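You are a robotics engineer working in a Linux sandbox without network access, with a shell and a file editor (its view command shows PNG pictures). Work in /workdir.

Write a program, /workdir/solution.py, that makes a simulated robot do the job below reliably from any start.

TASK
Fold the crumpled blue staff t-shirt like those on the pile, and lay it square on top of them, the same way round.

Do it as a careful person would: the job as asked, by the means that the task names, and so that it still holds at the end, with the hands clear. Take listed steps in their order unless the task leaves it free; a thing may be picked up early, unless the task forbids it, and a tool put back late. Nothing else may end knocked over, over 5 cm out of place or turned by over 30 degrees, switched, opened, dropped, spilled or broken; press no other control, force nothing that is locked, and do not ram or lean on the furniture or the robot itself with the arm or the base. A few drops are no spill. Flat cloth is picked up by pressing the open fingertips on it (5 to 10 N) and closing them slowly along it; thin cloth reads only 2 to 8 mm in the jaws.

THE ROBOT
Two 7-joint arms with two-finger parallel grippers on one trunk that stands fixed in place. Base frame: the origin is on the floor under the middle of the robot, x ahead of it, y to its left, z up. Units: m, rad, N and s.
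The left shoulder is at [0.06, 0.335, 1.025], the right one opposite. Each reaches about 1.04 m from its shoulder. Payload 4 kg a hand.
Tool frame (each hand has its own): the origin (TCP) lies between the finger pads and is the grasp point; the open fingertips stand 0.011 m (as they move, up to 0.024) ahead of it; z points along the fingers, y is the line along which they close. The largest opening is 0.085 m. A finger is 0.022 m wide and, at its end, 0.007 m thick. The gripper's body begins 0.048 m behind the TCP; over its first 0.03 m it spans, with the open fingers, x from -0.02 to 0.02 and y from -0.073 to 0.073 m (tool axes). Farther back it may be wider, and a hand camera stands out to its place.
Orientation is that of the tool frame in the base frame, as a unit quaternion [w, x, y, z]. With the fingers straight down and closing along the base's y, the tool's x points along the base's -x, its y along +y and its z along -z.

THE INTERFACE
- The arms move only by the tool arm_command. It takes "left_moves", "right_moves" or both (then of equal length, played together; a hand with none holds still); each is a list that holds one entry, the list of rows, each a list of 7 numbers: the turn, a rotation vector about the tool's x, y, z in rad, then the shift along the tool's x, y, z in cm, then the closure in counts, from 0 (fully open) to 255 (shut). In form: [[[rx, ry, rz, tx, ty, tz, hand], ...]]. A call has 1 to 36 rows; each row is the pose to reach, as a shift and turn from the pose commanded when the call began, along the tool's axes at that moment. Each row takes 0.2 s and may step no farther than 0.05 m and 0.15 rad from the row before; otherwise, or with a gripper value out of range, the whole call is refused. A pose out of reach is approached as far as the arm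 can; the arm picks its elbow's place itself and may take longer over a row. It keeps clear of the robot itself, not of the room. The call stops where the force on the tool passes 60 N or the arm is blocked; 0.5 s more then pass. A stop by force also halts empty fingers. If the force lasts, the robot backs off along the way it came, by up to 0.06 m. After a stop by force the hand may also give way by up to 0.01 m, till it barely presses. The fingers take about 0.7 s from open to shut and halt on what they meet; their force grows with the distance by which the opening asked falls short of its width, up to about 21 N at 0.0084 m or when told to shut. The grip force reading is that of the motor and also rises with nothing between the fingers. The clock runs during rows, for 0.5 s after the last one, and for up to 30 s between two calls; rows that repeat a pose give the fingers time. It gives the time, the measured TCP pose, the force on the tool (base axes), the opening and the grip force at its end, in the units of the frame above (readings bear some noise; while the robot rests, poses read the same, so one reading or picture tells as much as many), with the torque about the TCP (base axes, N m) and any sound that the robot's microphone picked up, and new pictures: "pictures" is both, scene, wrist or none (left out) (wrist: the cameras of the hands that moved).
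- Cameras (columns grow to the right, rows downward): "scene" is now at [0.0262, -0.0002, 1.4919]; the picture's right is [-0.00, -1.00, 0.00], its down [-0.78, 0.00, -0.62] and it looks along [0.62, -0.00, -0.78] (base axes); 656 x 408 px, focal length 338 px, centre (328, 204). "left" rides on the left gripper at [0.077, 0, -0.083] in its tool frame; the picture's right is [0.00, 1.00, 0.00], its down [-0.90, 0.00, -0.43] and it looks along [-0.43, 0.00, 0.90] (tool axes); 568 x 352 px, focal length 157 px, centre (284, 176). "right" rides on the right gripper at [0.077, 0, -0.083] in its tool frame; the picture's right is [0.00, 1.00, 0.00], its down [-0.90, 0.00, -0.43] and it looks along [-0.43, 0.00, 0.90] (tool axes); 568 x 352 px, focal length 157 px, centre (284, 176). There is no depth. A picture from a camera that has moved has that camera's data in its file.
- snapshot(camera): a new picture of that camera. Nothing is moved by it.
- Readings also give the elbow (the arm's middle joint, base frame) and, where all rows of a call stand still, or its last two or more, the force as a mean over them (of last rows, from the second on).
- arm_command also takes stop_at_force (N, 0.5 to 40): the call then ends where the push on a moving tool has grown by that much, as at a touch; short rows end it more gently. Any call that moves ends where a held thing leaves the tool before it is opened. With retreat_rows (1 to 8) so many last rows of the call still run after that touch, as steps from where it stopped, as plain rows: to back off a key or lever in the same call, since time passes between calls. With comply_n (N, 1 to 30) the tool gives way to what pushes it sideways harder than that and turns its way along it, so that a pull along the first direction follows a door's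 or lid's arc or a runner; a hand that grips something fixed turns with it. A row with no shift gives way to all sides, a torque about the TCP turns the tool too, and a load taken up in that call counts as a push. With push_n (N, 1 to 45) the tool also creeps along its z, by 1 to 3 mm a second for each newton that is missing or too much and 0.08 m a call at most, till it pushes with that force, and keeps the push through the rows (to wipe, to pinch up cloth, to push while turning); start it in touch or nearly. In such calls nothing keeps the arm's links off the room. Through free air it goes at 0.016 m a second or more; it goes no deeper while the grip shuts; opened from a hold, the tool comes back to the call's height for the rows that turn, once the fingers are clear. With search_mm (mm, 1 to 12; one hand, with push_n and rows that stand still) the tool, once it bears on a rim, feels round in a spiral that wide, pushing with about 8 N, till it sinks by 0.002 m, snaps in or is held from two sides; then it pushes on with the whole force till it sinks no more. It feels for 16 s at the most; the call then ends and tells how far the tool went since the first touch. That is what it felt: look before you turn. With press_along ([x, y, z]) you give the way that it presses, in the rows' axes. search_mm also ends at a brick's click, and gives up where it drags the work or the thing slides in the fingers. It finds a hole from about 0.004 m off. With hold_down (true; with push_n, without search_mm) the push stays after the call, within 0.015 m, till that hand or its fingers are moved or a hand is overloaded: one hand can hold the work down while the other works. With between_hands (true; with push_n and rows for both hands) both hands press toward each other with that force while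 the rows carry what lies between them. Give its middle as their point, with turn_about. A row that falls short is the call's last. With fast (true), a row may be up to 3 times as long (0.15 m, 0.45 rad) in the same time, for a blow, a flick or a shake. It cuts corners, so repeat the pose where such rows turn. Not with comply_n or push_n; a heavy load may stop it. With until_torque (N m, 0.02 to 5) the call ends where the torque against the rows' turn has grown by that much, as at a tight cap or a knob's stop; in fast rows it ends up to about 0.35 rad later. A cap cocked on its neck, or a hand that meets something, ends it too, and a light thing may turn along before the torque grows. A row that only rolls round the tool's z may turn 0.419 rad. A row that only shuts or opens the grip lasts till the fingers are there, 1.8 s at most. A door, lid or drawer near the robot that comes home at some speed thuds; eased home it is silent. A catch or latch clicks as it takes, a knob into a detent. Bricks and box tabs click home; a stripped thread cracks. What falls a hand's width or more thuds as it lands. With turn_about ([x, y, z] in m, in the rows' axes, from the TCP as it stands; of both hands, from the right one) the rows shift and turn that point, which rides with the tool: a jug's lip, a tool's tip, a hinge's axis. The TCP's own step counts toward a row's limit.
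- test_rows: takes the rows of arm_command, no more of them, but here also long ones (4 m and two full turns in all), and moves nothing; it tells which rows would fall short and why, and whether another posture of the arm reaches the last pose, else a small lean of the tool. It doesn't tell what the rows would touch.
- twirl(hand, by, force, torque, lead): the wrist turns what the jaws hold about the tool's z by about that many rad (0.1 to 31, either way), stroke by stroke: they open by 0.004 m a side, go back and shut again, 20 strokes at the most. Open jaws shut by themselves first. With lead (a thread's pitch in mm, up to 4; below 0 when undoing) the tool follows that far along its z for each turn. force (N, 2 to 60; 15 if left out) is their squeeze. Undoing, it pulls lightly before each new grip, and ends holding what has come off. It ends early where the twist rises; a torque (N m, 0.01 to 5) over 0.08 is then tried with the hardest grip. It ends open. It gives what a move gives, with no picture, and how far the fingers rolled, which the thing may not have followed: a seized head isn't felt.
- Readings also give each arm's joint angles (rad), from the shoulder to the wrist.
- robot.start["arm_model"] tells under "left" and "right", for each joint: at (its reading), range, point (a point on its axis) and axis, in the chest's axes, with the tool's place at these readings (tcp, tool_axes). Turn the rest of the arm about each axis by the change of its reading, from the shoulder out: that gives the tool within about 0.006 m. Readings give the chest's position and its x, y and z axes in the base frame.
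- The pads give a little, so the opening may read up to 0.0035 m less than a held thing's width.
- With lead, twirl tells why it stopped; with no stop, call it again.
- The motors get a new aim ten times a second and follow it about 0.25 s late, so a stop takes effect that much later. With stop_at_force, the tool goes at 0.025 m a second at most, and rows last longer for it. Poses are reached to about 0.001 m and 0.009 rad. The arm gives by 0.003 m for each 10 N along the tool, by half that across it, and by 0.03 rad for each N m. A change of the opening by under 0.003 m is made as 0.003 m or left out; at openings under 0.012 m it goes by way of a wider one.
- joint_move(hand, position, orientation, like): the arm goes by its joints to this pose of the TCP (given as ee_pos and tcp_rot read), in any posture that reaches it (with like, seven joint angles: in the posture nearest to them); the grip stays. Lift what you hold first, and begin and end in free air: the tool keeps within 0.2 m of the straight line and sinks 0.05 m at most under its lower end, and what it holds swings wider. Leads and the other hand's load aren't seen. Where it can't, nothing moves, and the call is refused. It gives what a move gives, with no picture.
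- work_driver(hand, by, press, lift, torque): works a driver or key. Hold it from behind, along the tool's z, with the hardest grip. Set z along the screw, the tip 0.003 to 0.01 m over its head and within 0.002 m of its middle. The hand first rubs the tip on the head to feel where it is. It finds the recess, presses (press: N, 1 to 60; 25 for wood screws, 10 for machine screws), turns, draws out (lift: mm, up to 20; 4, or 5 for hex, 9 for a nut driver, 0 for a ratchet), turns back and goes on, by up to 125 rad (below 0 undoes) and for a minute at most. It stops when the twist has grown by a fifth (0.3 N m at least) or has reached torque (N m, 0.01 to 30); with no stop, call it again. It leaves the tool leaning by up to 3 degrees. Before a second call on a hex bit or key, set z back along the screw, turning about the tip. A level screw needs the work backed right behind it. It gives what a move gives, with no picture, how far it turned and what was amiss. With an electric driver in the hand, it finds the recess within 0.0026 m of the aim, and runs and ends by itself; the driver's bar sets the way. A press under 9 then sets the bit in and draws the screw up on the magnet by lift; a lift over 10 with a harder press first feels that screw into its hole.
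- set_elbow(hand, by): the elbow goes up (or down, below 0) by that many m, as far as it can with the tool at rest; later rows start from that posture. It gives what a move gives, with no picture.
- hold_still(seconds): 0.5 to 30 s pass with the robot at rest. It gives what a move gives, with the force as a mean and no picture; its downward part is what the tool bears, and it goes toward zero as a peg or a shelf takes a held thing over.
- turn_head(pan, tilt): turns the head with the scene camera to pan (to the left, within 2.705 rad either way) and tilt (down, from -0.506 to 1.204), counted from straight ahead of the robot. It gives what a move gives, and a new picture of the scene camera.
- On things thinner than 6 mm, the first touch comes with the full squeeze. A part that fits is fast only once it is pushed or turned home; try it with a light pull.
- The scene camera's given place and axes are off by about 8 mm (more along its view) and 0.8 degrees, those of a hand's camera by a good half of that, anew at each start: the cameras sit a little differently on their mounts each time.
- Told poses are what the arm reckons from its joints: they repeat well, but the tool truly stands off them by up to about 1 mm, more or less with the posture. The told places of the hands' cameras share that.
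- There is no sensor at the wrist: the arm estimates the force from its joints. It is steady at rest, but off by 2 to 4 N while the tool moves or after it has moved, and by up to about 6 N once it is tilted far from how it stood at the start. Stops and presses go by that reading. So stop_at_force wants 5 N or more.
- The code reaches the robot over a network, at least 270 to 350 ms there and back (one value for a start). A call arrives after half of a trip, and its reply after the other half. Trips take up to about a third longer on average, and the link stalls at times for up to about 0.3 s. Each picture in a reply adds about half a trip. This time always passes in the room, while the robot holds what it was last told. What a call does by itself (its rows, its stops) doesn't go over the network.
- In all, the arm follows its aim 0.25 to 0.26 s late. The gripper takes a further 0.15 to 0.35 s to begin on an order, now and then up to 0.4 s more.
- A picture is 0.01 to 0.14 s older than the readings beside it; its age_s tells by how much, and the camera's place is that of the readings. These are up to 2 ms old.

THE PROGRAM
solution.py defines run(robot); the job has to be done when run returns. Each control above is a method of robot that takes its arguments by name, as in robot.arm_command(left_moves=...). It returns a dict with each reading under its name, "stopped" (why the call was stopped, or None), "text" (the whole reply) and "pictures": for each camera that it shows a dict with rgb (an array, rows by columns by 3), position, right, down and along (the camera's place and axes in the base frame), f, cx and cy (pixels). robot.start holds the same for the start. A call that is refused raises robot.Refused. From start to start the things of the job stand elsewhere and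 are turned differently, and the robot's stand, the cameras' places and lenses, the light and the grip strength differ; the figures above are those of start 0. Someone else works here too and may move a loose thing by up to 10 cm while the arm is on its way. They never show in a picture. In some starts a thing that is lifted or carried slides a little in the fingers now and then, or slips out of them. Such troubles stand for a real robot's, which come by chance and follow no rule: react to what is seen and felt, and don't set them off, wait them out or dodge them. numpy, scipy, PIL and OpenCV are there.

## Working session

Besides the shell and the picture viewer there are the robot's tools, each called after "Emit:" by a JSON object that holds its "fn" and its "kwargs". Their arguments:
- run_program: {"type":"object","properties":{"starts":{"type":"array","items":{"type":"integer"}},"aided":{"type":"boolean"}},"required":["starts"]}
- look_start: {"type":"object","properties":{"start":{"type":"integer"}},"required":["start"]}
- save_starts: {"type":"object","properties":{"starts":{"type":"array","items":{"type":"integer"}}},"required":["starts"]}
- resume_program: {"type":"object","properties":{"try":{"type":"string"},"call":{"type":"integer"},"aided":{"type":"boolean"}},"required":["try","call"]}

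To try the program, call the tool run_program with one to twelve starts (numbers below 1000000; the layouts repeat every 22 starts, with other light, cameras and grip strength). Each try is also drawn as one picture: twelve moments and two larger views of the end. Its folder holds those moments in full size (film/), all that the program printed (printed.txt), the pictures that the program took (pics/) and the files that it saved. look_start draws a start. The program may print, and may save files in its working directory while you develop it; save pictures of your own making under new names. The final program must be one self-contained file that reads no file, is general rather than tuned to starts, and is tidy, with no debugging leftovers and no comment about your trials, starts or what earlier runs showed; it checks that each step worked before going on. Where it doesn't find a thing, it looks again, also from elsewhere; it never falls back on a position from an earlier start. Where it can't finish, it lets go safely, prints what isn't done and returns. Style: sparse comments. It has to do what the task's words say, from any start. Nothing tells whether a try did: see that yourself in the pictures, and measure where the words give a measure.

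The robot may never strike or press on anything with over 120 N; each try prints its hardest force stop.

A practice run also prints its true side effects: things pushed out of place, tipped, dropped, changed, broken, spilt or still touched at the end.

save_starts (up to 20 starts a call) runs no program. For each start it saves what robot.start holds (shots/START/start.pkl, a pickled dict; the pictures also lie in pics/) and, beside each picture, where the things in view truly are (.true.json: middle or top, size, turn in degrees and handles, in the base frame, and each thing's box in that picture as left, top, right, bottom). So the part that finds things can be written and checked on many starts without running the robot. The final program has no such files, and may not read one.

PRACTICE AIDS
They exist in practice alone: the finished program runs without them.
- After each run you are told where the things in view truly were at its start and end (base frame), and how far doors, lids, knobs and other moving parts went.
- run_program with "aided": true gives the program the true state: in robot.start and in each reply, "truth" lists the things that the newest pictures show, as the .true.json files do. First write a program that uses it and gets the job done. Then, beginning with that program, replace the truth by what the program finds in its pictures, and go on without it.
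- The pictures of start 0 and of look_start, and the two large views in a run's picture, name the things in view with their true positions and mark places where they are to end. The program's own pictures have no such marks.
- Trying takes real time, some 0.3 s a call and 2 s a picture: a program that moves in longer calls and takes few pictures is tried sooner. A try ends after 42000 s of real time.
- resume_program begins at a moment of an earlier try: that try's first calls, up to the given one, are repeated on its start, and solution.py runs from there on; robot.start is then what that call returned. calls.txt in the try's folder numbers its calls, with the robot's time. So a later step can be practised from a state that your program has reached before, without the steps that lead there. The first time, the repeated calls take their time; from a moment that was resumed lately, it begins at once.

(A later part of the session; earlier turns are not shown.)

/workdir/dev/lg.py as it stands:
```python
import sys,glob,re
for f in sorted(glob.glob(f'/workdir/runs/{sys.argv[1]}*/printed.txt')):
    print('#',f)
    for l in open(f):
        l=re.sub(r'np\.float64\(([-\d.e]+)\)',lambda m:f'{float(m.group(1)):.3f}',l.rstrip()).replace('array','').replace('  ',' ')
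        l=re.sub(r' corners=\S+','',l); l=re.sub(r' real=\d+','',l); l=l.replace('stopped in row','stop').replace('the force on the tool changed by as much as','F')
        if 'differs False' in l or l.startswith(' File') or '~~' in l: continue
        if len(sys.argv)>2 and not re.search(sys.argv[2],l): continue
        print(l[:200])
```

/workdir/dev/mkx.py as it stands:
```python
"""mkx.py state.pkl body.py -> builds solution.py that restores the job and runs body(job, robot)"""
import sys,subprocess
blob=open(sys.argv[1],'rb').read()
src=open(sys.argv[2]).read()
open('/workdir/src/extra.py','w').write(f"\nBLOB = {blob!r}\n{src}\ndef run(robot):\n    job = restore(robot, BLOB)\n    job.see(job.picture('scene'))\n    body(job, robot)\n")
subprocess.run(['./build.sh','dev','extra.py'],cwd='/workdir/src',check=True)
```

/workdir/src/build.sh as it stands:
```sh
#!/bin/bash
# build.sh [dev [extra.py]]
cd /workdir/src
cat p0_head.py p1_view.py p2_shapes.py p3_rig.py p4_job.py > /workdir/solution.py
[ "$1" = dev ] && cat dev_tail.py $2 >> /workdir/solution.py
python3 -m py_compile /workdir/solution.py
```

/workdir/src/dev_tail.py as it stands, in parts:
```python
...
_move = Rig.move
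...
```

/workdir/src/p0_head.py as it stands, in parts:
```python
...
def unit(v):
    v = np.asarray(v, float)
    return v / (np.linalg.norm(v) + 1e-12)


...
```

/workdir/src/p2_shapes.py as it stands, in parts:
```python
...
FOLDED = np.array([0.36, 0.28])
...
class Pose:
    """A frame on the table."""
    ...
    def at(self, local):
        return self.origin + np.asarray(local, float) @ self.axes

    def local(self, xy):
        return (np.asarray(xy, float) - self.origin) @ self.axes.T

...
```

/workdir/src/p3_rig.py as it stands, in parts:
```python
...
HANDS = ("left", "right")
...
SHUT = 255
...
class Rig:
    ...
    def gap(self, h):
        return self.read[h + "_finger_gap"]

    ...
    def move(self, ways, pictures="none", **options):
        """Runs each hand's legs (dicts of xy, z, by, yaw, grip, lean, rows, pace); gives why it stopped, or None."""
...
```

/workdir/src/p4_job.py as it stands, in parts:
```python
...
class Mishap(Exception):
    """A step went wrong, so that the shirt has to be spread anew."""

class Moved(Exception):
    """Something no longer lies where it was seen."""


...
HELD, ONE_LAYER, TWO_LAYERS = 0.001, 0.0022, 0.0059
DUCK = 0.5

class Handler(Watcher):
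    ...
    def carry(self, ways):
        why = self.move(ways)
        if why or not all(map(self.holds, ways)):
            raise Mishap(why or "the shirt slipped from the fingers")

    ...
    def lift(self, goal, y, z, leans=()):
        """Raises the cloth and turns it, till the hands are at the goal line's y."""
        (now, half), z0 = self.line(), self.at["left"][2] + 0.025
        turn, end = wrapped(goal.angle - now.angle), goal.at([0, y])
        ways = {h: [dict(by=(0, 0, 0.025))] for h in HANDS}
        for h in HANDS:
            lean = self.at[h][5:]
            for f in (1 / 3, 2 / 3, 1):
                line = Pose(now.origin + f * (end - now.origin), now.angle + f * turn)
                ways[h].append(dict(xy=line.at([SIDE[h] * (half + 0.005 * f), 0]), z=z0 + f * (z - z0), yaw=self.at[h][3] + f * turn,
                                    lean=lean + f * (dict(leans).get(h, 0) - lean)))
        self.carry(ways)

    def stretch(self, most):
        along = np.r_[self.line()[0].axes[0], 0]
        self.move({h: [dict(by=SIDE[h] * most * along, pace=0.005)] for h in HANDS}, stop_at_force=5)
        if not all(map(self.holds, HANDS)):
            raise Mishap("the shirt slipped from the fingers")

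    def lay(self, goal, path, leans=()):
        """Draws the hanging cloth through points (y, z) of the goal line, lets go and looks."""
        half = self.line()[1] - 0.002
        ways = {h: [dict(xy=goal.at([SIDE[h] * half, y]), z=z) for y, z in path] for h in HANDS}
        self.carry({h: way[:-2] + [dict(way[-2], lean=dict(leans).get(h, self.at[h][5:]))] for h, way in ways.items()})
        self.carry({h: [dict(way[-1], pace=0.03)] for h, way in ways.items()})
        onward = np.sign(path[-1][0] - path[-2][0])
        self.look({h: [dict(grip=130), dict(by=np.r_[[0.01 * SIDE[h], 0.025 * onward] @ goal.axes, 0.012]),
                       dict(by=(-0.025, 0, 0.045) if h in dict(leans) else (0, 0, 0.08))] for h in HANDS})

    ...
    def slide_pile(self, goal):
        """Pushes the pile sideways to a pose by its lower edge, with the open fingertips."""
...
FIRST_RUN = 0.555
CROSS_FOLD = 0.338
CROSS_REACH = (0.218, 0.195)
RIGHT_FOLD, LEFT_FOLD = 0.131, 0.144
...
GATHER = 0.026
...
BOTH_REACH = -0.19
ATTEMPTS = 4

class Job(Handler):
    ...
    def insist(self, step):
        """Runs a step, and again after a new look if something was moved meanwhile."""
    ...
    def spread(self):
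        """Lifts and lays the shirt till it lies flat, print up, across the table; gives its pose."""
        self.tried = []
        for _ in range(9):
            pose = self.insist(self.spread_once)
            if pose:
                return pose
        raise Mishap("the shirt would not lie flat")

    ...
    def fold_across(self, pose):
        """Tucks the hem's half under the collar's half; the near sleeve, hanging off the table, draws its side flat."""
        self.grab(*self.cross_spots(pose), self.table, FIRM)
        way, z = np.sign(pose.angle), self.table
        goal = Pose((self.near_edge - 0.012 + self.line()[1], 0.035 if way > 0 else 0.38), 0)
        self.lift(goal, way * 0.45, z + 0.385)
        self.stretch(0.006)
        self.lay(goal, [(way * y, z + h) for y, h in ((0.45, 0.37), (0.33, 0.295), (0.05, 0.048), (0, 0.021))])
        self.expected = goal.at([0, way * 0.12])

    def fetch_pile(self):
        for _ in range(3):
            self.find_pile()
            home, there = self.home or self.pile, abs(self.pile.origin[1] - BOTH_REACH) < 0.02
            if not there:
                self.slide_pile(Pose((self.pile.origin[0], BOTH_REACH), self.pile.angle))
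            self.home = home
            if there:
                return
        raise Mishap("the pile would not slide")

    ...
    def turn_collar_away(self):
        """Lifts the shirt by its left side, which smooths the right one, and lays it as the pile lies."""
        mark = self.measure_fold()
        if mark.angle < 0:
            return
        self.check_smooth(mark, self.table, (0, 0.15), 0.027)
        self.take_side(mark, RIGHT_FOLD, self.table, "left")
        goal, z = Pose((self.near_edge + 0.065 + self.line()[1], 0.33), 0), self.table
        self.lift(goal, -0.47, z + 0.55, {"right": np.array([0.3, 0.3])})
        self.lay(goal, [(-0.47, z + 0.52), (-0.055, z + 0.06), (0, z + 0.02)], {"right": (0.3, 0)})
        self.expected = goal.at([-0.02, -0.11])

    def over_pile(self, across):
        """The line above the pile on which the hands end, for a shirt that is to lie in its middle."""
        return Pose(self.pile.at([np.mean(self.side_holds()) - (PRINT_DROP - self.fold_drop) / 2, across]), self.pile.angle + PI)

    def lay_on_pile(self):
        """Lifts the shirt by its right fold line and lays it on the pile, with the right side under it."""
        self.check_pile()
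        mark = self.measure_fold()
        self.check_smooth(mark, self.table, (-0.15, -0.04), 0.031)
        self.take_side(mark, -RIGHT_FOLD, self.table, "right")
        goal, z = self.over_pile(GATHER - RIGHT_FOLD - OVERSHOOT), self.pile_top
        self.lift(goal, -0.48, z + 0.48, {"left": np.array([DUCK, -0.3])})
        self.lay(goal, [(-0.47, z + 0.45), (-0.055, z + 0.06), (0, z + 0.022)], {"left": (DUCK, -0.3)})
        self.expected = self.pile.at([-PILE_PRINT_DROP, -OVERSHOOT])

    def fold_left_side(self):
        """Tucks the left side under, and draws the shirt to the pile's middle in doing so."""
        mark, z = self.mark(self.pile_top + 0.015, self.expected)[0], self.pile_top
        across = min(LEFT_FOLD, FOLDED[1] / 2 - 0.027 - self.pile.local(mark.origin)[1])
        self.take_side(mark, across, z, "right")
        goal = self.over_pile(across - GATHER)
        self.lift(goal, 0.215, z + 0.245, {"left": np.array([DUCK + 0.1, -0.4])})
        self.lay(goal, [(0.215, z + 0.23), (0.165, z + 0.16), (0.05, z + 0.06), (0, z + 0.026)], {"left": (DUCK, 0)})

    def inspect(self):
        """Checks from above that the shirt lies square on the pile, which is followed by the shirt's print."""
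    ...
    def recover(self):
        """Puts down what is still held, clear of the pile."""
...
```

```bash
cd /workdir; cat src/p1_view.py; cat src/t_rel.py; cat dev/x1.py
```

```text
# ---------------------------------------------------------------- pictures

CELL = 0.0025
ORIGIN = np.array([0.2, -1.0])
MAP = ORIGIN + CELL * np.moveaxis(np.mgrid[:480, :760], 0, -1)
WORKPLACE = (abs(MAP[..., 0] - 0.78) < 0.42) & (abs(MAP[..., 1] + 0.08) < 0.75)


def cells(xy):
    """Places on the table as (column, row) of the top views."""
    return ((np.asarray(xy, float) - ORIGIN) / CELL)[..., ::-1]


def places(uv):
    return ORIGIN + CELL * np.asarray(uv, float)[..., ::-1]


def sample(image, xy):
    uv = cells(xy)
    return ndi.map_coordinates(image.astype(np.float32), [uv[..., 1], uv[..., 0]], order=1)


def disk(radius):
    n = 2 * int(round(radius / CELL)) + 1
    return cv2.getStructuringElement(cv2.MORPH_ELLIPSE, (n, n))


def grown(mask, radius):
    return (cv2.dilate if radius > 0 else cv2.erode)(mask.astype(np.uint8), disk(abs(radius))) > 0


def filled(polygon):
    mask = np.zeros(MAP.shape[:2], np.uint8)
    cv2.fillPoly(mask, [np.round(16 * cells(polygon)).astype(np.int32)], 1, shift=4)
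    return mask > 0


def largest(mask):
    labels, n = ndi.label(mask)
    return labels == 1 + np.argmax(np.bincount(labels.ravel(), minlength=2)[1:])


def area(mask):
    return mask.sum() * CELL ** 2


def nearest_in(mask, xy):
    return MAP[mask][np.argmin(np.linalg.norm(MAP[mask] - xy, axis=1))]


def outline(mask):
    contours, _ = cv2.findContours(mask.astype(np.uint8), cv2.RETR_EXTERNAL, cv2.CHAIN_APPROX_NONE)
    return ndi.gaussian_filter1d(places(max(contours, key=len)[:, 0]), 1.0, axis=0, mode="wrap")


class View:
    """A picture with its camera, whose mount may be corrected by a turn and a shift in its own axes."""

    def __init__(self, name, picture, mount=np.zeros(6)):
        self.name, self.picture = name, picture
        axes = np.array([picture[k] for k in ("right", "down", "along")], float).T
        self.position = picture["position"] + axes @ mount[3:]
        self.axes = axes @ rotvec(mount[:3])
        self.centre = np.array([picture["cx"], picture["cy"]]) - 0.5

    def pixels(self, points):
        d = (points - self.position) @ self.axes
        return self.centre + self.picture["f"] * d[..., :2] / np.maximum(d[..., 2:], 1e-3)

    def rays(self, pixels):
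        return np.c_[(pixels - self.centre) / self.picture["f"], np.ones(len(pixels))] @ self.axes.T

    def top(self, z):
        """The picture as seen from above, true for things at height z."""
        uv = self.pixels(np.dstack([MAP, np.full(MAP.shape[:2], z)])).astype(np.float32)
        return cv2.remap(self.picture["rgb"].astype(np.float32), uv[..., 0], uv[..., 1], cv2.INTER_LINEAR)


def blueness(top):
    smooth = cv2.GaussianBlur(top, (0, 0), 0.8)
    return (smooth[..., 2] - smooth[..., 0]) / (smooth[..., 2] + smooth[..., 0] + 20)


def bluest(blue):
    """The parts of a top view that are surely cloth."""
    return grown(grown(blue > max(np.percentile(blue[WORKPLACE], 97) - 0.08, 0.08), -0.015), 0.015) & WORKPLACE


def segment(top):
    """Masks of the blue cloth (with its print), of the print and of the bare table."""
    blue, light = blueness(top), top.mean(2)
    sure = bluest(blue)
    ring = grown(sure, 0.05) & ~grown(sure, 0.015) & (light > 30)
    if not ring.any():
        return ring, ring, ring
    ring &= light >= np.median(light[ring])
    grey = np.median(blue[ring])
    share = (blue - grey) / (np.median(blue[sure]) - grey)
    cloth = grown(grown(share > 0.42, -0.003), 0.003)
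    whole = ndi.binary_fill_holes(cloth)
    white = grown(whole, -0.006) & (share < 0.6) & (light > 1.4 * np.median(light[sure]))
    return whole, white, (abs(share) < 0.25) & (light > 0.55 * np.median(light[ring])) & ~whole


def common_height(a, b):
    """The height at which the cloth in two views coincides best."""
    def overlap(z):
        tops = a.top(z), b.top(z)
        one, other = (bluest(blueness(t)) for t in tops)
        return (one & other).sum() / (((one | other) & (tops[0][..., 2] > 0) & (tops[1][..., 2] > 0)).sum() + 1)
    return max(np.arange(0.6, 0.93, 0.015), key=overlap)


def tracks(views, z):
    """Spots on the cloth that several views show: rows of spot, view, pixel column and pixel row."""
    tops = [v.top(z) for v in views]
    greys = [np.log(t[..., 0] + 30) for t in tops]
    half, slack, found, spots = 11, 16, [], []
    for top, grey in zip(tops, greys):
        near = grown(segment(top)[0], 0.005) & grown(top[..., 2] > 0, -0.04)
        corners = cv2.goodFeaturesToTrack(cv2.GaussianBlur(grey, (0, 0), 1.2), 30, 0.03, 9, mask=near.astype(np.uint8), blockSize=7)
        for u, v in [] if corners is None else corners[:, 0].astype(int):
            if min(u, v, grey.shape[1] - 1 - u, grey.shape[0] - 1 - v) < half + slack:
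                continue
            patch, seen, r = grey[v - half:v + half + 1, u - half:u + half + 1], [], half + slack
            for k, other in enumerate(greys):
                score = cv2.matchTemplate(other[v - r:v + r + 1, u - r:u + r + 1], patch, cv2.TM_CCOEFF_NORMED)
                j, i = np.unravel_index(np.argmax(score), score.shape)
                if score[j, i] > 0.8 and 0 < min(i, j) and max(i, j) < 2 * slack:
                    fine = [0.5 * (s[0] - s[2]) / (s[0] - 2 * s[1] + s[2] - 1e-9) for s in (score[j, i - 1:i + 2], score[j - 1:j + 2, i])]
                    seen.append([len(spots), k, *views[k].pixels(np.r_[places(np.add([u + i - slack, v + j - slack], fine)), z])])
            if len(seen) >= 3:
                found += seen
                spots.append((u, v))
    return np.array(found).reshape(-1, 4)


def adjust(views, z):
    """The tracked spots in space, and the mount corrections that make the views agree."""
    found, names = tracks(views, z), sorted({v.name for v in views})
    if len(found) < 30:
        return None
    spot, which = found[:, :2].astype(int).T
    spread = np.array([[0.008] * 3 + [0.008] * 3 if n == "scene" else [0.0045] * 3 + [0.004] * 3 for n in names])
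    weight = np.ones(len(found))

    def misses(x):
        mounts = dict(zip(names, x.reshape(-1, 6) * spread))
        start, way = np.zeros((2, len(found), 3))
        for k, v in enumerate(views):
            v = View(v.name, v.picture, mounts[v.name])
            start[which == k], way[which == k] = v.position, v.rays(found[which == k, 2:])
        across = np.eye(3) - way[:, :, None] * way[:, None] / (way ** 2).sum(1)[:, None, None]
        A, b = np.zeros((spot.max() + 1, 3, 3)), np.zeros((spot.max() + 1, 3, 1))
        np.add.at(A, spot, weight[:, None, None] * across)
        np.add.at(b, spot, weight[:, None, None] * across @ start[..., None])
        points = np.linalg.solve(A, b)[..., 0]
        return (across @ (points[spot] - start)[..., None])[..., 0] / 0.002, points, mounts

    x = np.zeros(spread.size)
    for scale in (4, 2, 1, 0.6, 0.4, 0.4):
        x = least_squares(lambda x: np.r_[(misses(x)[0] * np.sqrt(weight)[:, None]).ravel(), x], x).x
        weight = 1 / (1 + (misses(x)[0] ** 2).sum(1) / scale ** 2)
    return misses(x)[1:]


def relief(views, spots, levels):
    """For a grid of places, the levels at which the knit looks most alike in several views."""
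    def blur(image, width):
        return cv2.GaussianBlur(image, (0, 0), width)
    greys, scores = [np.log(v.picture["rgb"].astype(np.float32).sum(2) + 30) for v in views], []
    for z in levels:
        knits = []
        for v, grey in zip(views, greys):
            uv = v.pixels(np.dstack([spots, np.full(spots.shape[:2], z)])).astype(np.float32)
            top = cv2.remap(grey, uv[..., 0], uv[..., 1], cv2.INTER_CUBIC)
            knit = np.tanh((blur(top, 0.6) - blur(top, 2)) / 0.03)
            knits.append((knit, np.sqrt(blur(knit ** 2, 3.5) + 1e-9)))
        scores.append(sum(blur(a * b, 3.5) / (p * q) for (a, p), (b, q) in itertools.combinations(knits, 2)))
    return ndi.median_filter(levels[np.argmax(scores, axis=0)], 7)
"""t_rel.py runs: overhead look and relief at each stage"""
from t_over import *
import time
F=float(os.environ.get("F",1.7))
def groups(pat):
    for run in sorted(glob.glob(f'/workdir/runs/{pat}*')):
        L=looks([os.path.basename(run)]); gs=[]
        j=job_of(run)
        fs=[f for f in sorted(glob.glob(run+'/pics/*_left.png')+glob.glob(run+'/pics/*_right.png')) if int(os.path.basename(f)[:3])>5 and load(f)['along'][2]<-0.93]
        for f in fs:
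            n=int(os.path.basename(f)[:3])
            if gs and n-gs[-1][-1][0]==1: gs[-1].append((n,f))
            else: gs.append([(n,f)])
        for g in gs:
            if len(g)<4: continue
            g=g[-4:]; h=g[0][1][:-4].split('_')[-1]
            views=[View(h,load(f),j.mounts[h]) for n,f in g]
            m=[l for l in L if int(l[0].split()[1][:3])==g[0][0]]
            if m: yield m[0][0],views,m[0][2],m[0][3],m[0][4],j
if __name__=='__main__':
  rows=[]
  for pat in sys.argv[1:]:
    a,b=[],[]
    for name,views,z,mark,cloth,j in groups(pat):
        g=mark.at(np.stack(np.meshgrid(np.arange(0.27,-0.17,-0.002),np.arange(0.2,-0.2,-0.002),indexing='ij'),-1))
        base=j.table if z<0.77 else j.pile_top
        t0=time.time(); H=relief(views,g,base+np.arange(-0.004,0.066,0.002))-base
        top=views[0].top(z); im=np.dstack([sample(top[...,c],g) for c in range(3)]).clip(0,255).astype(np.uint8)
        a.append(cv2.resize(im,None,fx=F,fy=F)); cv2.putText(a[-1],name.replace('start','s'),(2,12),0,0.45,(255,0,0),1)
        c=cv2.applyColorMap((H/0.06*255).clip(0,255).astype(np.uint8),cv2.COLORMAP_TURBO)[...,::-1]*(0.35+0.65*(sample(cloth,g)>0.5))[...,None]
        b.append(cv2.resize(c.astype(np.uint8),None,fx=F,fy=F))
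        zone=H[40:180,45:155]; txt=' '.join(f'{1000*q:.0f}' for q in np.percentile(zone,[5,25,50,75,95,99]))
        cv2.putText(b[-1],txt,(2,int(215*F)),0,0.5,(255,255,255),1); print(name,txt,round(time.time()-t0,1))
    if a: rows+=[np.hstack(a),np.hstack(b)]
  w=max(r.shape[1] for r in rows)
  Image.fromarray(np.vstack([np.pad(r,((0,0),(0,w-r.shape[1]),(0,0))) for r in rows])).save('/workdir/pics/t.png')
def body(job, robot):
    job.fold()
```

```bash
cd /workdir; cat src/extra.py; cut -c1-200 runs/030_start0/printed.txt | head -120
```

```text
import re
DEV_PICS = False
def probe(job, robot, h, by):
    path = job.plan({h: [dict(by=by, pace=0.01)]})
    t = robot.test_rows(**job.rows(path))['text']
    m = re.search(r'rows? (\d+)', t)
    return (int(m.group(1)) if m and 'short' in t else 99), t[:160].replace('\n', ' ')
def home(job):
    _move(job, {h: [dict(xy=(0.55, SIDE[h] * 0.25), z=1.0, lean=(0, 0), yaw=SIDE[h] * PI)] for h in HANDS})
def run(robot):
    job = Job(robot); job.table = 0.74
    home(job)
    for name, y, leans in (('now', 0.45, {}), ('r.35', 0.45, {'right': (0, 0.35)}), ('r.6', 0.45, {'right': (0, 0.6)}), ('r.3.4', 0.45, {'right': (0.3, 0.4)}),
                           ('r.4 l-.3', 0.45, {'right': (0, 0.4), 'left': (0, -0.3)}), ('r.3.6', 0.45, {'right': (0.3, 0.6)}), ('r.6.3', 0.45, {'right': (0.6, 0.3)})):
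        _move(job, {'left': [dict(xy=(0.93, 0.04), z=0.86, yaw=3.07, grip=255)], 'right': [dict(xy=(0.514, 0.07), z=0.86, yaw=-3.21, grip=255)]})
        job.carry = lambda ways: print('   ', name, _move(job, ways), [(h, job.measured(h)[0], job.read[h + '_elbow']) for h in HANDS])
        goal = Pose((0.47 + 0.207, 0.035), 0)
        job.lift(goal, y, 1.125, {h: np.array(v) for h, v in leans.items()})
        print('C', name, probe(job, robot, 'right', (0, 0.15, 0)), probe(job, robot, 'right', (-0.12, 0, 0))[0], probe(job, robot, 'right', (0.12, 0, 0))[0], flush=True)
        _move(job, {'left': [dict(xy=(0.89, 0.1), z=0.9, lean=(0, 0))], 'right': [dict(xy=(0.47, 0.05), z=0.9, lean=(0, 0))]})
    for ang in (0.12, 0.0):
        for duck, z in ((0.5, 0.88), (0.65, 0.88), (0.8, 0.88), (0.5, 0.84), (0.65, 0.84)):
            home(job)
            _move(job, {h: [dict(xy=PARK[h], z=1.05)] for h in HANDS})
            m = Pose((0.655, -0.228), ang); spots = {'left': m.at([-0.1, 0.14]), 'right': m.at([0.14, 0.14])}
            yaws = {h: SIDE[h] * ((SIDE[h] * (m.angle + PI)) % (2 * PI)) for h in HANDS}
            leans = {h: level_lean(h, np.r_[spots[h], 0.79], yaws[h], duck * (h == 'left')) for h in HANDS}
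            why = _move(job, {h: [dict(xy=spots[h], z=z, yaw=yaws[h], lean=leans[h], grip=80)] for h in HANDS})
            print('B', ang, duck, z, why, leans, [round(1000 * np.linalg.norm(job.measured(h)[0][:2] - spots[h])) for h in HANDS], probe(job, robot, 'left', (0, -0.15, 0)), [job.read[h + '_elbow'] for h in HANDS], flush=True)
            _move(job, {'left': [dict(by=(-0.03, 0.2, 0.1))], 'right': [dict(by=(0, -0.15, 0.1))]})
    now None [('left', array([0.891, 0.484, 1.125]), [0.3761, 0.4429, 1.2777]), ('right', array([0.464, 0.484, 1.125]), [0.216, -0.033, 1.278])]
C now (5, 'right hand would fall short: row 5, 6, 7, 8, 9, 10, 11, 12, 13 (row 5: the arm would meet the other arm; short by 0.011 m and 0.035 rad; another posture of the ') 2 99
    r.35 None [('left', array([0.891, 0.484, 1.124]), [0.3759, 0.4421, 1.2801]), ('right', array([0.464, 0.484, 1.124]), [0.245, -0.0469, 1.275])]
C r.35 (99, 'every row is in reach') 4 99
    r.6 None [('left', array([0.891, 0.484, 1.123]), [0.3769, 0.445, 1.2769]), ('right', array([0.464, 0.484, 1.125]), [0.2628, -0.055, 1.2698])]
C r.6 (99, 'every row is in reach') 4 99
    r.3.4 None [('left', array([0.891, 0.486, 1.124]), [0.3789, 0.454, 1.2701]), ('right', array([0.462, 0.485, 1.125]), [0.197, -0.023, 1.277])]
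C r.3.4 (1, 'right hand would fall short: row 1, 2, 3, 4, 5, 6, 7, 8, 9, 10, 11, 12, 13, 14, 15, 16 (row 1: the arm would meet the other arm; short by 0.009 m and 0.035 rad;') 1 99
    r.4 l-.3 None [('left', array([0.891, 0.486, 1.124]), [0.37, 0.506, 1.249]), ('right', array([0.462, 0.486, 1.126]), [0.2462, -0.046, 1.2732])]
C r.4 l-.3 (99, 'every row is in reach') 7 99
    r.3.6 None [('left', array([0.891, 0.484, 1.126]), [0.378, 0.4509, 1.273]), ('right', array([0.463, 0.484, 1.126]), [0.212, -0.031, 1.2799])]
C r.3.6 (3, 'right hand would fall short: row 3, 4, 5, 6, 7, 8, 9, 10, 11, 12, 13, 14, 15, 16 (row 3: the arm would meet the other arm; short by 0.007 m and 0.017 rad; anoth') 1 99
      SAID right hand out of reach, approached as far as the arm can: row 12 (row 12: the arm would meet the other arm; short by 0.014 m and 0.052 rad) left joints allow a turn about the tool's z of: 
      SAID right hand out of reach, approached as far as the arm can: row 1 (row 1: the arm would meet the other arm; short by 0.006 m and 0.017 rad) left joints allow a turn about the tool's z of: [0
      SAID right hand out of reach, approached as far as the arm can: row 1 (row 1: the arm would meet the other arm; short by 0.022 m and 0.07 rad) left joints allow a turn about the tool's z of: [1.
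    r.6.3 None [('left', array([0.892, 0.464, 1.113]), [0.389, 0.4559, 1.255]), ('right', array([0.468, 0.439, 1.099]), [0.155, -0.007, 1.277])]
C r.6.3 (1, 'right hand would fall short: row 1, 2, 3, 4, 5, 6, 7, 8, 9, 10, 11, 12, 13, 14, 15 (row 1: the arm would meet the other arm; short by 0.005 m and 0.035 rad; no ') 1 99
      SAID left hand out of reach, approached as far as the arm can: row 17 (row 17: the arm would meet the other arm; short by 0.023 m and 0.017 rad) left joints allow a turn about the tool's z of: [
B 0.12 0.5 0.88 None {'left': array([0.486, 0.059]), 'right': array([0.189, 0.023])} [24, 2] (1, 'left hand would fall short: row 1, 2, 3, 4, 5, 6, 7, 8, 9, 10, 11, 12, 13, 14, 15 (row 1: the arm woul
B 0.12 0.65 0.88 None {'left': array([0.645, 0.078]), 'right': array([0.189, 0.023])} [2, 2] (6, 'left hand would fall short: row 6, 7, 8, 9, 10, 11, 12, 13, 14, 15 (row 6: the arm would meet the othe
B 0.12 0.8 0.88 None {'left': array([0.784, 0.095]), 'right': array([0.189, 0.023])} [4, 1] (7, 'left hand would fall short: row 7, 8, 9, 10, 11, 12, 13, 14, 15 (row 7: the arm would meet the other ar
      SAID left hand out of reach, approached as far as the arm can: row 17 (row 17: the arm would meet the other arm; short by 0.013 m and 0.0 rad) left joints allow a turn about the tool's z of: [4.
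B 0.12 0.5 0.84 None {'left': array([0.486, 0.059]), 'right': array([0.189, 0.023])} [11, 1] (3, 'left hand would fall short: row 3, 4, 5, 6, 7, 8, 9, 10, 11, 12, 13, 14, 15 (row 3: the arm would meet
B 0.12 0.65 0.84 None {'left': array([0.645, 0.078]), 'right': array([0.189, 0.023])} [1, 2] (7, 'left hand would fall short: row 7, 8, 9, 10, 11, 12, 13, 14, 15 (row 7: the arm would meet the other a
B 0.0 0.5 0.88 None {'left': array([ 0.51, -0.  ]), 'right': array([0.23, 0.  ])} [2, 3] (3, 'left hand would fall short: row 3, 4, 5, 6, 7, 8, 9, 10, 11, 12, 13, 14, 15 (row 3: the arm would meet the
B 0.0 0.65 0.88 None {'left': array([ 0.65, -0.  ]), 'right': array([0.23, 0.  ])} [1, 2] (6, 'left hand would fall short: row 6, 8, 9, 10, 11, 12, 13, 14, 15 (row 6: the arm would meet the other arm;
B 0.0 0.8 0.88 None {'left': array([ 0.81, -0.  ]), 'right': array([0.23, 0.  ])} [1, 3] (11, 'left hand would fall short: row 11, 12, 13, 14, 15 (row 11: the arm would meet the other arm; short by 0.
B 0.0 0.5 0.84 None {'left': array([ 0.51, -0.  ]), 'right': array([0.23, 0.  ])} [1, 2] (1, 'left hand would fall short: row 1, 2, 3, 4, 5, 6, 7, 8, 9, 10, 11, 12, 13, 14, 15 (row 1: the arm would me
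B 0.0 0.65 0.84 None {'left': array([ 0.65, -0.  ]), 'right': array([0.23, 0.  ])} [1, 1] (10, 'left hand would fall short: row 10, 11, 12, 13, 14, 15 (row 10: the arm would meet the other arm; short 
```

```bash
cd /workdir/src && python3 - <<'E'
import re
s=open('p4_job.py').read()
def rep(a,b,n=1):
    global s
    assert s.count(a)==n,(a,s.count(a))
    s=s.replace(a,b)
rep("DUCK = 0.5","DUCK = 0.65")
rep("lean=dict(leans).get(h, self.at[h][5:]))]","lean=dict(leans).get(h, (0, 0)))]")
rep("self.lift(goal, way * 0.45, z + 0.385)","self.lift(goal, way * 0.45, z + 0.385, {\"left\": (0, -0.3), \"right\": (0, 0.4)} if way > 0 else {})")
rep('{"left": np.array([DUCK + 0.1, -0.4])}','{"left": (DUCK, -0.4)}')
rep('{"left": np.array([DUCK, -0.3])}','{"left": (DUCK, -0.3)}')
rep('{"right": np.array([0.3, 0.3])}','{"right": (0.3, 0.3)}')
rep("(dict(leans).get(h, 0) - lean)","(np.array(dict(leans).get(h, 0)) - lean)")
rep("CROSS_FOLD = 0.338","CROSS_FOLD = 0.329")
rep("ATTEMPTS = 4","ATTEMPTS = 6")
rep("""        for _ in range(9):
            pose = self.insist(self.spread_once)
            if pose:""","""        for _ in range(14):
            try:
                pose = self.insist(self.spread_once)
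            except Slip:
                pose = self.recover()
            if pose:""")
rep('''class Moved(Exception):''','''class Slip(Mishap):
    """The cloth left the fingers, or a carry was stopped."""


class Moved(Exception):''')
rep('raise Mishap(why or "the shirt slipped from the fingers")','raise Slip(why or "the shirt slipped from the fingers")')
rep('raise Mishap("the shirt slipped from the fingers")','raise Slip("the shirt slipped from the fingers")')
rep("self.slide_pile(Pose((self.pile.origin[0], BOTH_REACH), self.pile.angle))","self.slide_pile(Pose((self.pile.origin[0], BOTH_REACH), self.pile.angle + np.clip(-0.05 - self.pile.angle, -0.1, 0.1)))")
open('p4_job.py','w').write(s)
E
cat > /workdir/dev/x1.py <<'E'
def pinch(job, hands, z, push, rows=2):
    job.move({h: [dict(z=z + 0.009 + 0.008 * np.linalg.norm(job.at[h][5:]), pace=0.03)] for h in hands})
    down = unit(sum(-job.aim[h][1][2] for h in hands))
    job.move({h: [dict(grip=SHUT, rows=rows)] for h in hands}, push_n=push, press_along=down.tolist())
    return down
def body(job, robot):
    down = pinch(job, HANDS, job.pile_top, 18)
    job.move({h: [dict(by=(0, 0, 0.02))] for h in HANDS}, 'wrist')
E
cd /workdir; python3 dev/mkx.py runs/024_start6/state_222.9.pkl dev/x1.py
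```

```text
(no output)
```

Emit:
{"fn": "resume_program", "kwargs": {"try": "024_start6", "call": 57}}

```text
start 6: the program ran to its end; ended at 243 s after 3 calls; force stops 0; side effects: staff pile was pushed out of place; staff tee is still touched; picture: runs/031_start6/film.png
truly, at the start (base frame, m): blue staff t-shirt middle [0.671, 0.152, 0.761], its own corners (two of the hem, then the upper outer ends) [[0.572, 0.064, 0.742], [0.571, 0.031, 0.742], [0.567, 0.271, 0.742], [0.667, 0.381, 0.747]], the middle of its top edge [0.787, 0.298, 0.745], 27% lying open
truly, at the end (base frame, m): blue staff t-shirt middle [0.673, -0.174, 0.782], its own corners (two of the hem, then the upper outer ends) [[0.775, -0.001, 0.742], [0.778, -0.225, 0.789], [0.717, -0.176, 0.78], [0.724, 0.095, 0.748]], the middle of its top edge [0.853, -0.186, 0.781], 38% lying open; folded blue t-shirt middle [0.7, -0.195, 0.769], turned -85.0 degrees; folded blue t-shirt middle [0.705, -0.197, 0.749], turned -88.0 degrees
[pinch] t=234.4 real=2223  | l [ 0.529 -0.084  0.792] e=1/0 F=[-0.  1.  2.] g=59.6 | r [ 0.761 -0.068  0.791] e=1/2 F=[ 0. -2. -1.] g=59.9
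[pinch] t=241.7 real=2408  | l [ 0.532 -0.09   0.794] e=0/23 F=[-2. -3. 17.] g=2.9 | r [ 0.764 -0.068  0.792] e=0/25 F=[ 0. -2. 18.] g=7.6
[body] t=242.9 real=2436  | l [ 0.531 -0.084  0.799] e=16/4 F=[2. 2. 1.] g=2.3 | r [ 0.76  -0.068  0.794] e=18/5 F=[ 3. -0.  2.] g=5.9
```

```bash
cat > /workdir/dev/x1.py <<'E'
def pinch(job, hands, z, push, rows=2):
    job.move({h: [dict(z=z + 0.009 + 0.008 * np.linalg.norm(job.at[h][5:]), pace=0.03)] for h in hands})
    down = unit(sum(-job.aim[h][1][2] for h in hands))
    job.move({h: [dict(grip=SHUT, rows=rows)] for h in hands}, push_n=push, press_along=down.tolist())
    return down
def rest(job):
    z = job.pile_top
    mark = Pose((0.664, -0.222), np.radians(4))
    across = min(LEFT_FOLD, FOLDED[1] / 2 - 0.027 - job.pile.local(mark.origin)[1])
    goal = job.over_pile(across - GATHER)
    job.lift(goal, 0.215, z + 0.245, {"left": (DUCK, -0.4)})
    job.lay(goal, [(0.215, z + 0.23), (0.165, z + 0.16), (0.05, z + 0.06), (0, z + 0.026)], {"left": (DUCK, 0)})
    job.under = None
    try: job.inspect()
    except Mishap as e: print(e)
def body(job, robot):
    z = job.pile_top
    down = pinch(job, HANDS, z, 10)
    h = 'right'
    down = unit(-job.aim[h][1][2])
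    job.move({h: [dict(grip=80, rows=2)]}, 'wrist', push_n=8, press_along=down.tolist())
    job.move({h: [dict(z=z + 0.04)]}, 'wrist')
    pinch(job, [h], z, 16)
    rest(job)
E
cd /workdir; python3 dev/mkx.py runs/024_start6/state_222.9.pkl dev/x1.py
```

```text
(no output)
```

Emit:
{"fn": "resume_program", "kwargs": {"try": "024_start6", "call": 57}}

```text
start 6: the program ran to its end; ended at 276 s after 14 calls; force stops 0; side effects: staff pile was pushed out of place; picture: runs/032_start6/film.png
truly, at the start (base frame, m): blue staff t-shirt middle [0.671, 0.152, 0.761], its own corners (two of the hem, then the upper outer ends) [[0.572, 0.064, 0.742], [0.571, 0.031, 0.742], [0.567, 0.271, 0.742], [0.667, 0.381, 0.747]], the middle of its top edge [0.787, 0.298, 0.745], 27% lying open
truly, at the end (base frame, m): blue staff t-shirt middle [0.666, -0.21, 0.795], its own corners (two of the hem, then the upper outer ends) [[0.584, -0.144, 0.789], [0.773, -0.227, 0.796], [0.698, -0.206, 0.799], [0.74, -0.193, 0.793]], the middle of its top edge [0.851, -0.177, 0.781], 29% lying open; folded blue t-shirt middle [0.7, -0.195, 0.769], turned -85.0 degrees; folded blue t-shirt middle [0.705, -0.197, 0.749], turned -88.0 degrees
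[pinch] t=234.6 real=15  | l [ 0.529 -0.084  0.792] e=1/0 F=[-0.  1.  1.] g=59.2 | r [ 0.761 -0.068  0.79 ] e=1/0 F=[ 0. -2. -1.] g=59.9
[pinch] t=241.7 real=202  | l [ 0.53  -0.087  0.794] e=0/13 F=[-0. -2.  9.] g=3.2 | r [ 0.763 -0.068  0.793] e=0/8 F=[-2. -0. 10.] g=6.5
[body] t=244.4 real=270  | r [ 0.76  -0.069  0.785] e=0/9 F=[-1.  1.  4.] g=58.9
[body] t=245.6 real=299  | r [ 0.759 -0.069  0.816] e=4/7 F=[-1.  0. -2.] g=57.6
[pinch] t=246.9 real=330  | r [ 0.761 -0.068  0.792] e=2/7 F=[-1. -1. -1.] g=57.6
[pinch] t=250.2 real=413  | r [ 0.763 -0.068  0.792] e=0/15 F=[-3. -1. 16.] g=3.6
[lift] t=253.2 real=490  | l [ 0.538 -0.294  1.016] e=9/6 F=[ 1.  0. -1.] g=2.9 | r [ 0.779 -0.276  1.007] e=18/5 F=[ 0. -2. -0.] g=3.6
[lay] t=255.7 real=553  | l [ 0.525 -0.132  0.841] e=1/8 F=[ 1.  1. -2.] g=2.3 | r [ 0.764 -0.11   0.841] e=1/6 F=[-1. -1.  1.] g=3.6
[lay] t=257.4 real=595  | l [ 0.52  -0.082  0.807] e=2/7 F=[ 3. -2.  0.] g=2.9 | r [ 0.758 -0.06   0.806] e=1/4 F=[-3. -1. -0.] g=3.6
[look] t=264.1 real=652  | l [0.48  0.62  1.053] e=3/8 F=[-1.  0.  1.] g=41.6 | r [ 0.422 -0.678  1.053] e=4/3 F=[-2. -0. -1.] g=41.6
[mark] t=268.7 real=656  | r [ 0.591 -0.191  1.083] e=3/6 F=[-0.  0.  0.] g=85.1
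  == mark (array([ 0.664, -0.19 ]), np.float64(6.9)) 
[check_smooth] t=270.6 real=657  | r [ 0.641 -0.11   1.083] e=1/6 F=[-1. -0. -1.] g=85.1
[check_smooth] t=273.1 real=659  | r [ 0.707 -0.204  1.084] e=2/6 F=[-1. -1.  0.] g=85.1
[check_smooth] t=275.2 real=661  | r [ 0.587 -0.244  1.084] e=2/6 F=[-2. -0.  1.] g=85.1
  == check_smooth 0.052000000000000046 
  == inspect None ((array([0.033, 0.001]), np.float64(-1.6)), (array([ 0.696, -0.185]), np.float64(5.3)))
```

```bash
cd /workdir/src; ls ../runs/032_start6/pics; F=2.0 python3 t_rel.py 032_start6; cd ..; python3 - <<'E'
from PIL import Image
import glob
fs=sorted(glob.glob('runs/032_start6/pics/*.png'))
print(fs)
E
```

```text
083_scene.json
083_scene.png
086_right.json
086_right.png
087_right.json
087_right.png
091_scene.json
091_scene.png
094_scene.json
094_scene.png
095_right.json
095_right.png
096_right.json
096_right.png
097_right.json
097_right.png
098_right.json
098_right.png
032_start6 095_right 8 14 24 38 50 52 0.5
['runs/032_start6/pics/083_scene.png', 'runs/032_start6/pics/086_right.png', 'runs/032_start6/pics/087_right.png', 'runs/032_start6/pics/091_scene.png', 'runs/032_start6/pics/094_scene.png', 'runs/032_start6/pics/095_right.png', 'runs/032_start6/pics/096_right.png', 'runs/032_start6/pics/097_right.png', 'runs/032_start6/pics/098_right.png']
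```

View /workdir/runs/032_start6/film.png

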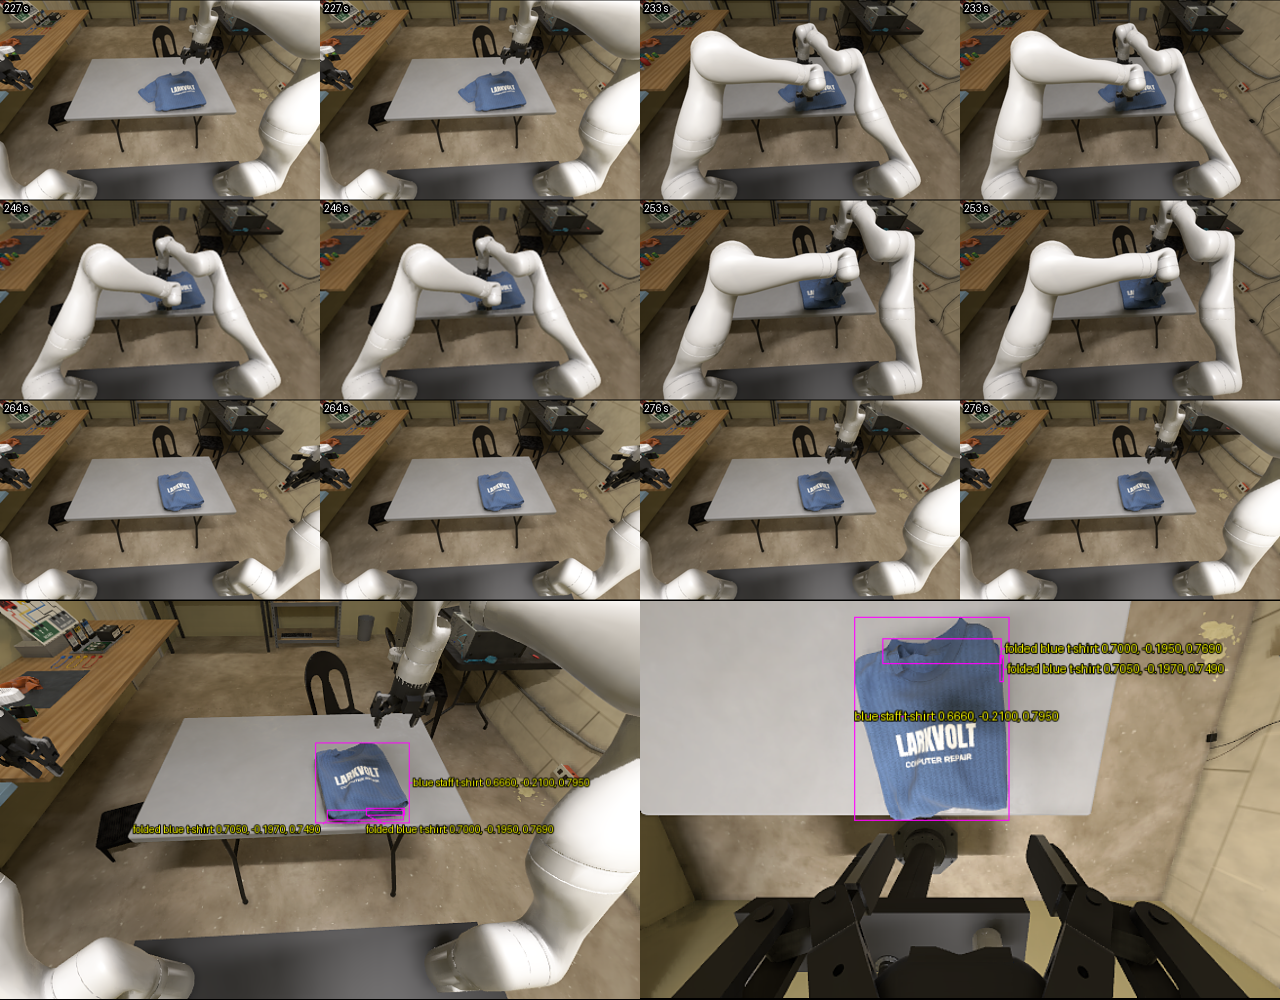

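View /workdir/pics/t.png

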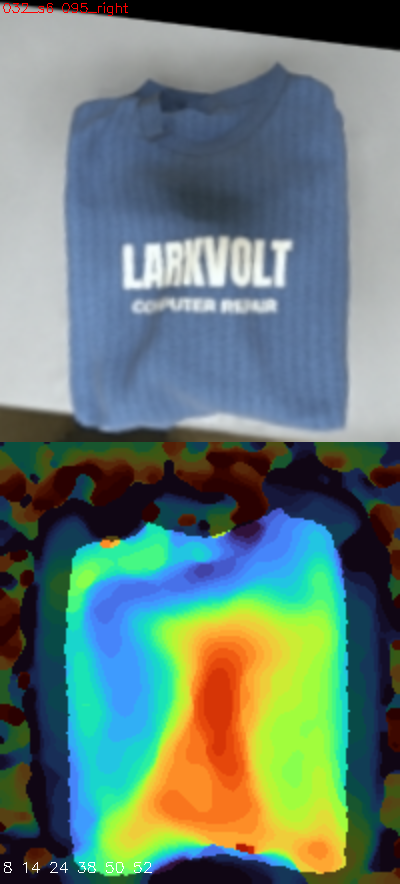

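```bash
cd /workdir; python3 - <<'E'
from PIL import Image
a=[Image.open(f'runs/032_start6/pics/{n}.png').convert('RGB') for n in ('086_right','087_right')]
b=Image.open('runs/032_start6/pics/091_scene.png').convert('RGB').crop((300,60,560,280)).resize((568,480))
c=Image.open('runs/032_start6/pics/094_scene.png').convert('RGB').crop((300,120,480,260)).resize((568,442))
W=Image.new('RGB',(1136,352+480)); W.paste(a[0],(0,0)); W.paste(a[1],(568,0)); W.paste(b,(0,352)); W.paste(c,(568,352)); W.save('pics/u.png')
E
```

```text
(no output)
```

View /workdir/pics/u.png

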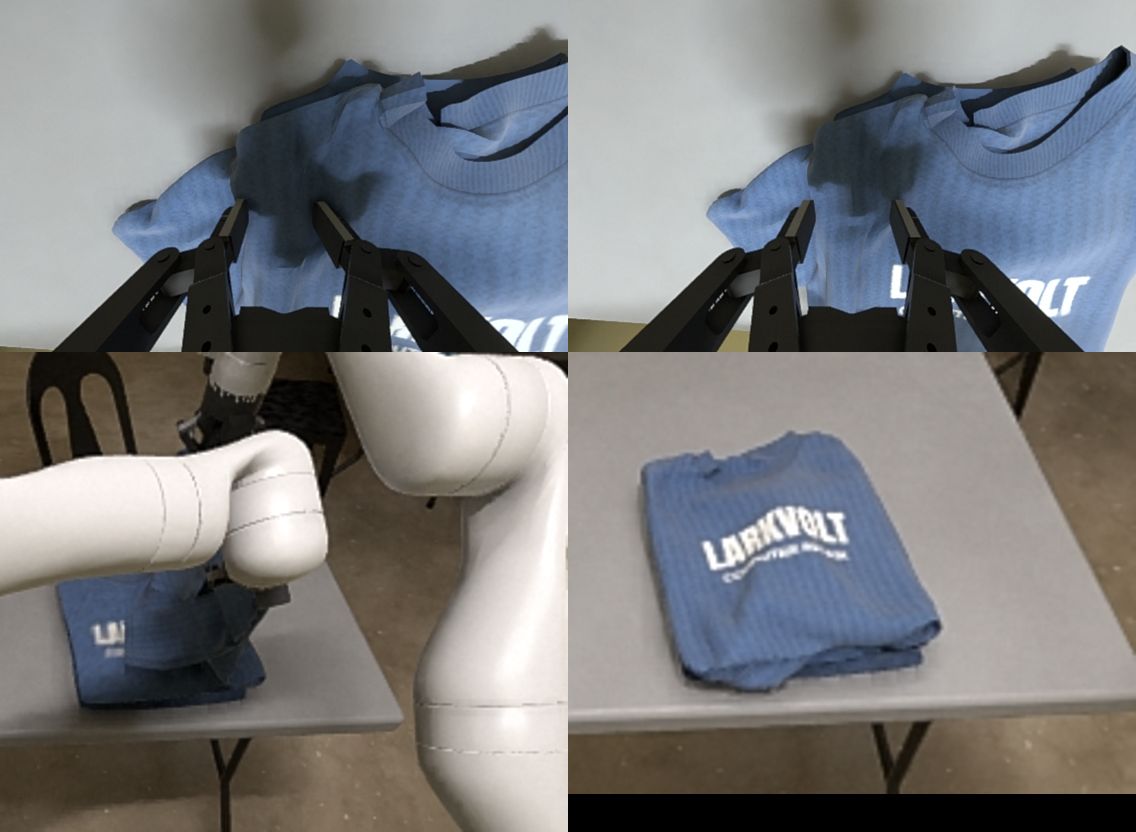

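```bash
cd /workdir; for r in 023_start0 023_start5 025_start2 025_start8 028_start8 029_start4 029_start10; do echo == $r; python3 dev/lg.py $r | grep -A4 -E "^\[lift\].* 1\.0[0-3]" | grep -E "lift|top_z" | cut -c1-190; done; grep -h "truly" runs/024_start*/printed.txt | cut -c1-300
```

```text
== 023_start0
[lift] t=306.9 | l [ 0.559 -0.292 1.011] e=15/15 F=[3. 3. 1.] g=4.4 | r [ 0.816 -0.277 1.013] e=13/7 F=[-3. 2. 1.] g=4.8
   top_z=0.818 own_corners=[[0.822,-0.137,0.781],[0.834,-0.219,0.788],[0.73,-0.154,0.78],[0.743,-0.223,0.793]] lies_open=0.3 neck=[0.873,-0.188,0.781]
== 023_start5
[lift] t=257.8 | l [ 0.55 -0.291 1.019] e=6/7 F=[ 1. -2. 1.] g=3.6 | r [ 0.812 -0.274 1.01 ] e=14/13 F=[-3. 3. -3.] g=6.4
   top_z=0.819 own_corners=[[0.817,-0.103,0.781],[0.809,-0.205,0.786],[0.721,-0.137,0.78],[0.76,-0.204,0.788]] lies_open=0.31 neck=[0.867,-0.175,0.781]
== 025_start2
[lift] t=293.9 | l [ 0.563 -0.291 1.015] e=10/5 F=[ 3. -2. 1.] g=4.5 | r [ 0.811 -0.278 1.012] e=14/5 F=[-2. 0. 1.] g=6.1
   top_z=0.82 own_corners=[[0.819,-0.143,0.781],[0.832,-0.218,0.781],[0.71,-0.146,0.78],[0.73,-0.219,0.788]] lies_open=0.29 neck=[0.859,-0.189,0.783]
== 025_start8
[lift] t=261.2 | l [ 0.562 -0.288 1.013] e=12/5 F=[-0. 1. -1.] g=4.4 | r [ 0.81 -0.264 1.014] e=12/4 F=[-0. -0. 2.] g=6.5
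   top_z=0.828 own_corners=[[0.777,-0.145,0.786],[0.806,-0.213,0.782],[0.73,-0.144,0.78],[0.757,-0.195,0.787]] lies_open=0.3 neck=[0.883,-0.163,0.788]
== 028_start8
[lift] t=265.6 | l [ 0.557 -0.286 1.014] e=12/4 F=[ 2. 1. -0.] g=4.4 | r [ 0.809 -0.267 1.015] e=10/10 F=[-0. 1. 0.] g=6.0
   top_z=0.823 own_corners=[[0.812,-0.119,0.781],[0.808,-0.207,0.782],[0.712,-0.149,0.78],[0.737,-0.216,0.8]] lies_open=0.3 neck=[0.869,-0.183,0.781]
== 029_start4
[lift] t=1139.4 | l [ 0.572 -0.294 1.018] e=7/13 F=[ 2. 0. -0.] g=6.4 | r [ 0.812 -0.27  1.011] e=14/12 F=[-3. 2. -2.] g=7.3
   top_z=0.845 own_corners=[[0.838,-0.109,0.781],[0.84,-0.198,0.781],[0.721,-0.144,0.78],[0.771,-0.185,0.781]] lies_open=0.28 neck=[0.869,-0.144,0.781]
== 029_start10
[lift] t=442.9 | l [ 0.552 -0.29  1.015] e=10/10 F=[ 1. -0. -1.] g=4.3 | r [ 0.792 -0.274 1.016] e=9/9 F=[-0. 0. -1.] g=6.8
   top_z=0.819 own_corners=[[0.823,-0.12,0.783],[0.821,-0.239,0.782],[0.744,-0.146,0.78],[0.729,-0.218,0.784]] lies_open=0.31 neck=[0.875,-0.168,0.781]
[lift] t=875.6 | l [ 0.567 -0.289 1.016] e=9/7 F=[-1. 0. -1.] g=4.3 | r [ 0.813 -0.275 1.016] e=10/3 F=[-1. -2. 1.] g=6.5
   top_z=0.834 own_corners=[[0.854,-0.15,0.784],[0.862,-0.271,0.781],[0.737,-0.164,0.78],[0.743,-0.225,0.784]] lies_open=0.28 neck=[0.869,-0.139,0.786]
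```

```bash
cat > /workdir/dev/x1.py <<'E'
def body(job, robot):
    z = job.pile_top
    xy = {h: job.at[h][:2].copy() for h in HANDS}
    xy['left'] += (0.03, 0)
    for k, (opening, rows, push, dx) in enumerate([(80, 8, 10, 0), (80, 2, 5, -0.008), (45, 2, 10, 0), (80, 8, 10, 0.008), (80, 2, 5, 0), (45, 2, 10, -0.008), (80, 8, 10, -0.008), (80, 2, 10, 0.008)]):
        _move(job, {h: [dict(xy=xy[h] + (dx, -(80 - opening) / 6000), z=z + 0.03, grip=opening), dict(z=z + 0.007 + 0.008 * np.linalg.norm(job.at[h][5:]), pace=0.03)] for h in HANDS})
        down = unit(sum(-job.aim[h][1][2] for h in HANDS))
        _move(job, {h: [dict(grip=SHUT, rows=rows)] for h in HANDS}, push_n=push, press_along=down.tolist())
        print(k, opening, rows, push, dx, [round(1000 * job.gap(h), 1) for h in HANDS], job.read['clock'], round(_time.time() - _T0), flush=True)
        _move(job, {h: [dict(grip=opening, rows=2)] for h in HANDS}, push_n=6, press_along=down.tolist())
        _move(job, {h: [dict(z=z + 0.03)] for h in HANDS}, 'wrist')
E
cd /workdir; python3 dev/mkx.py runs/024_start6/state_222.9.pkl dev/x1.py
```

```text
(no output)
```

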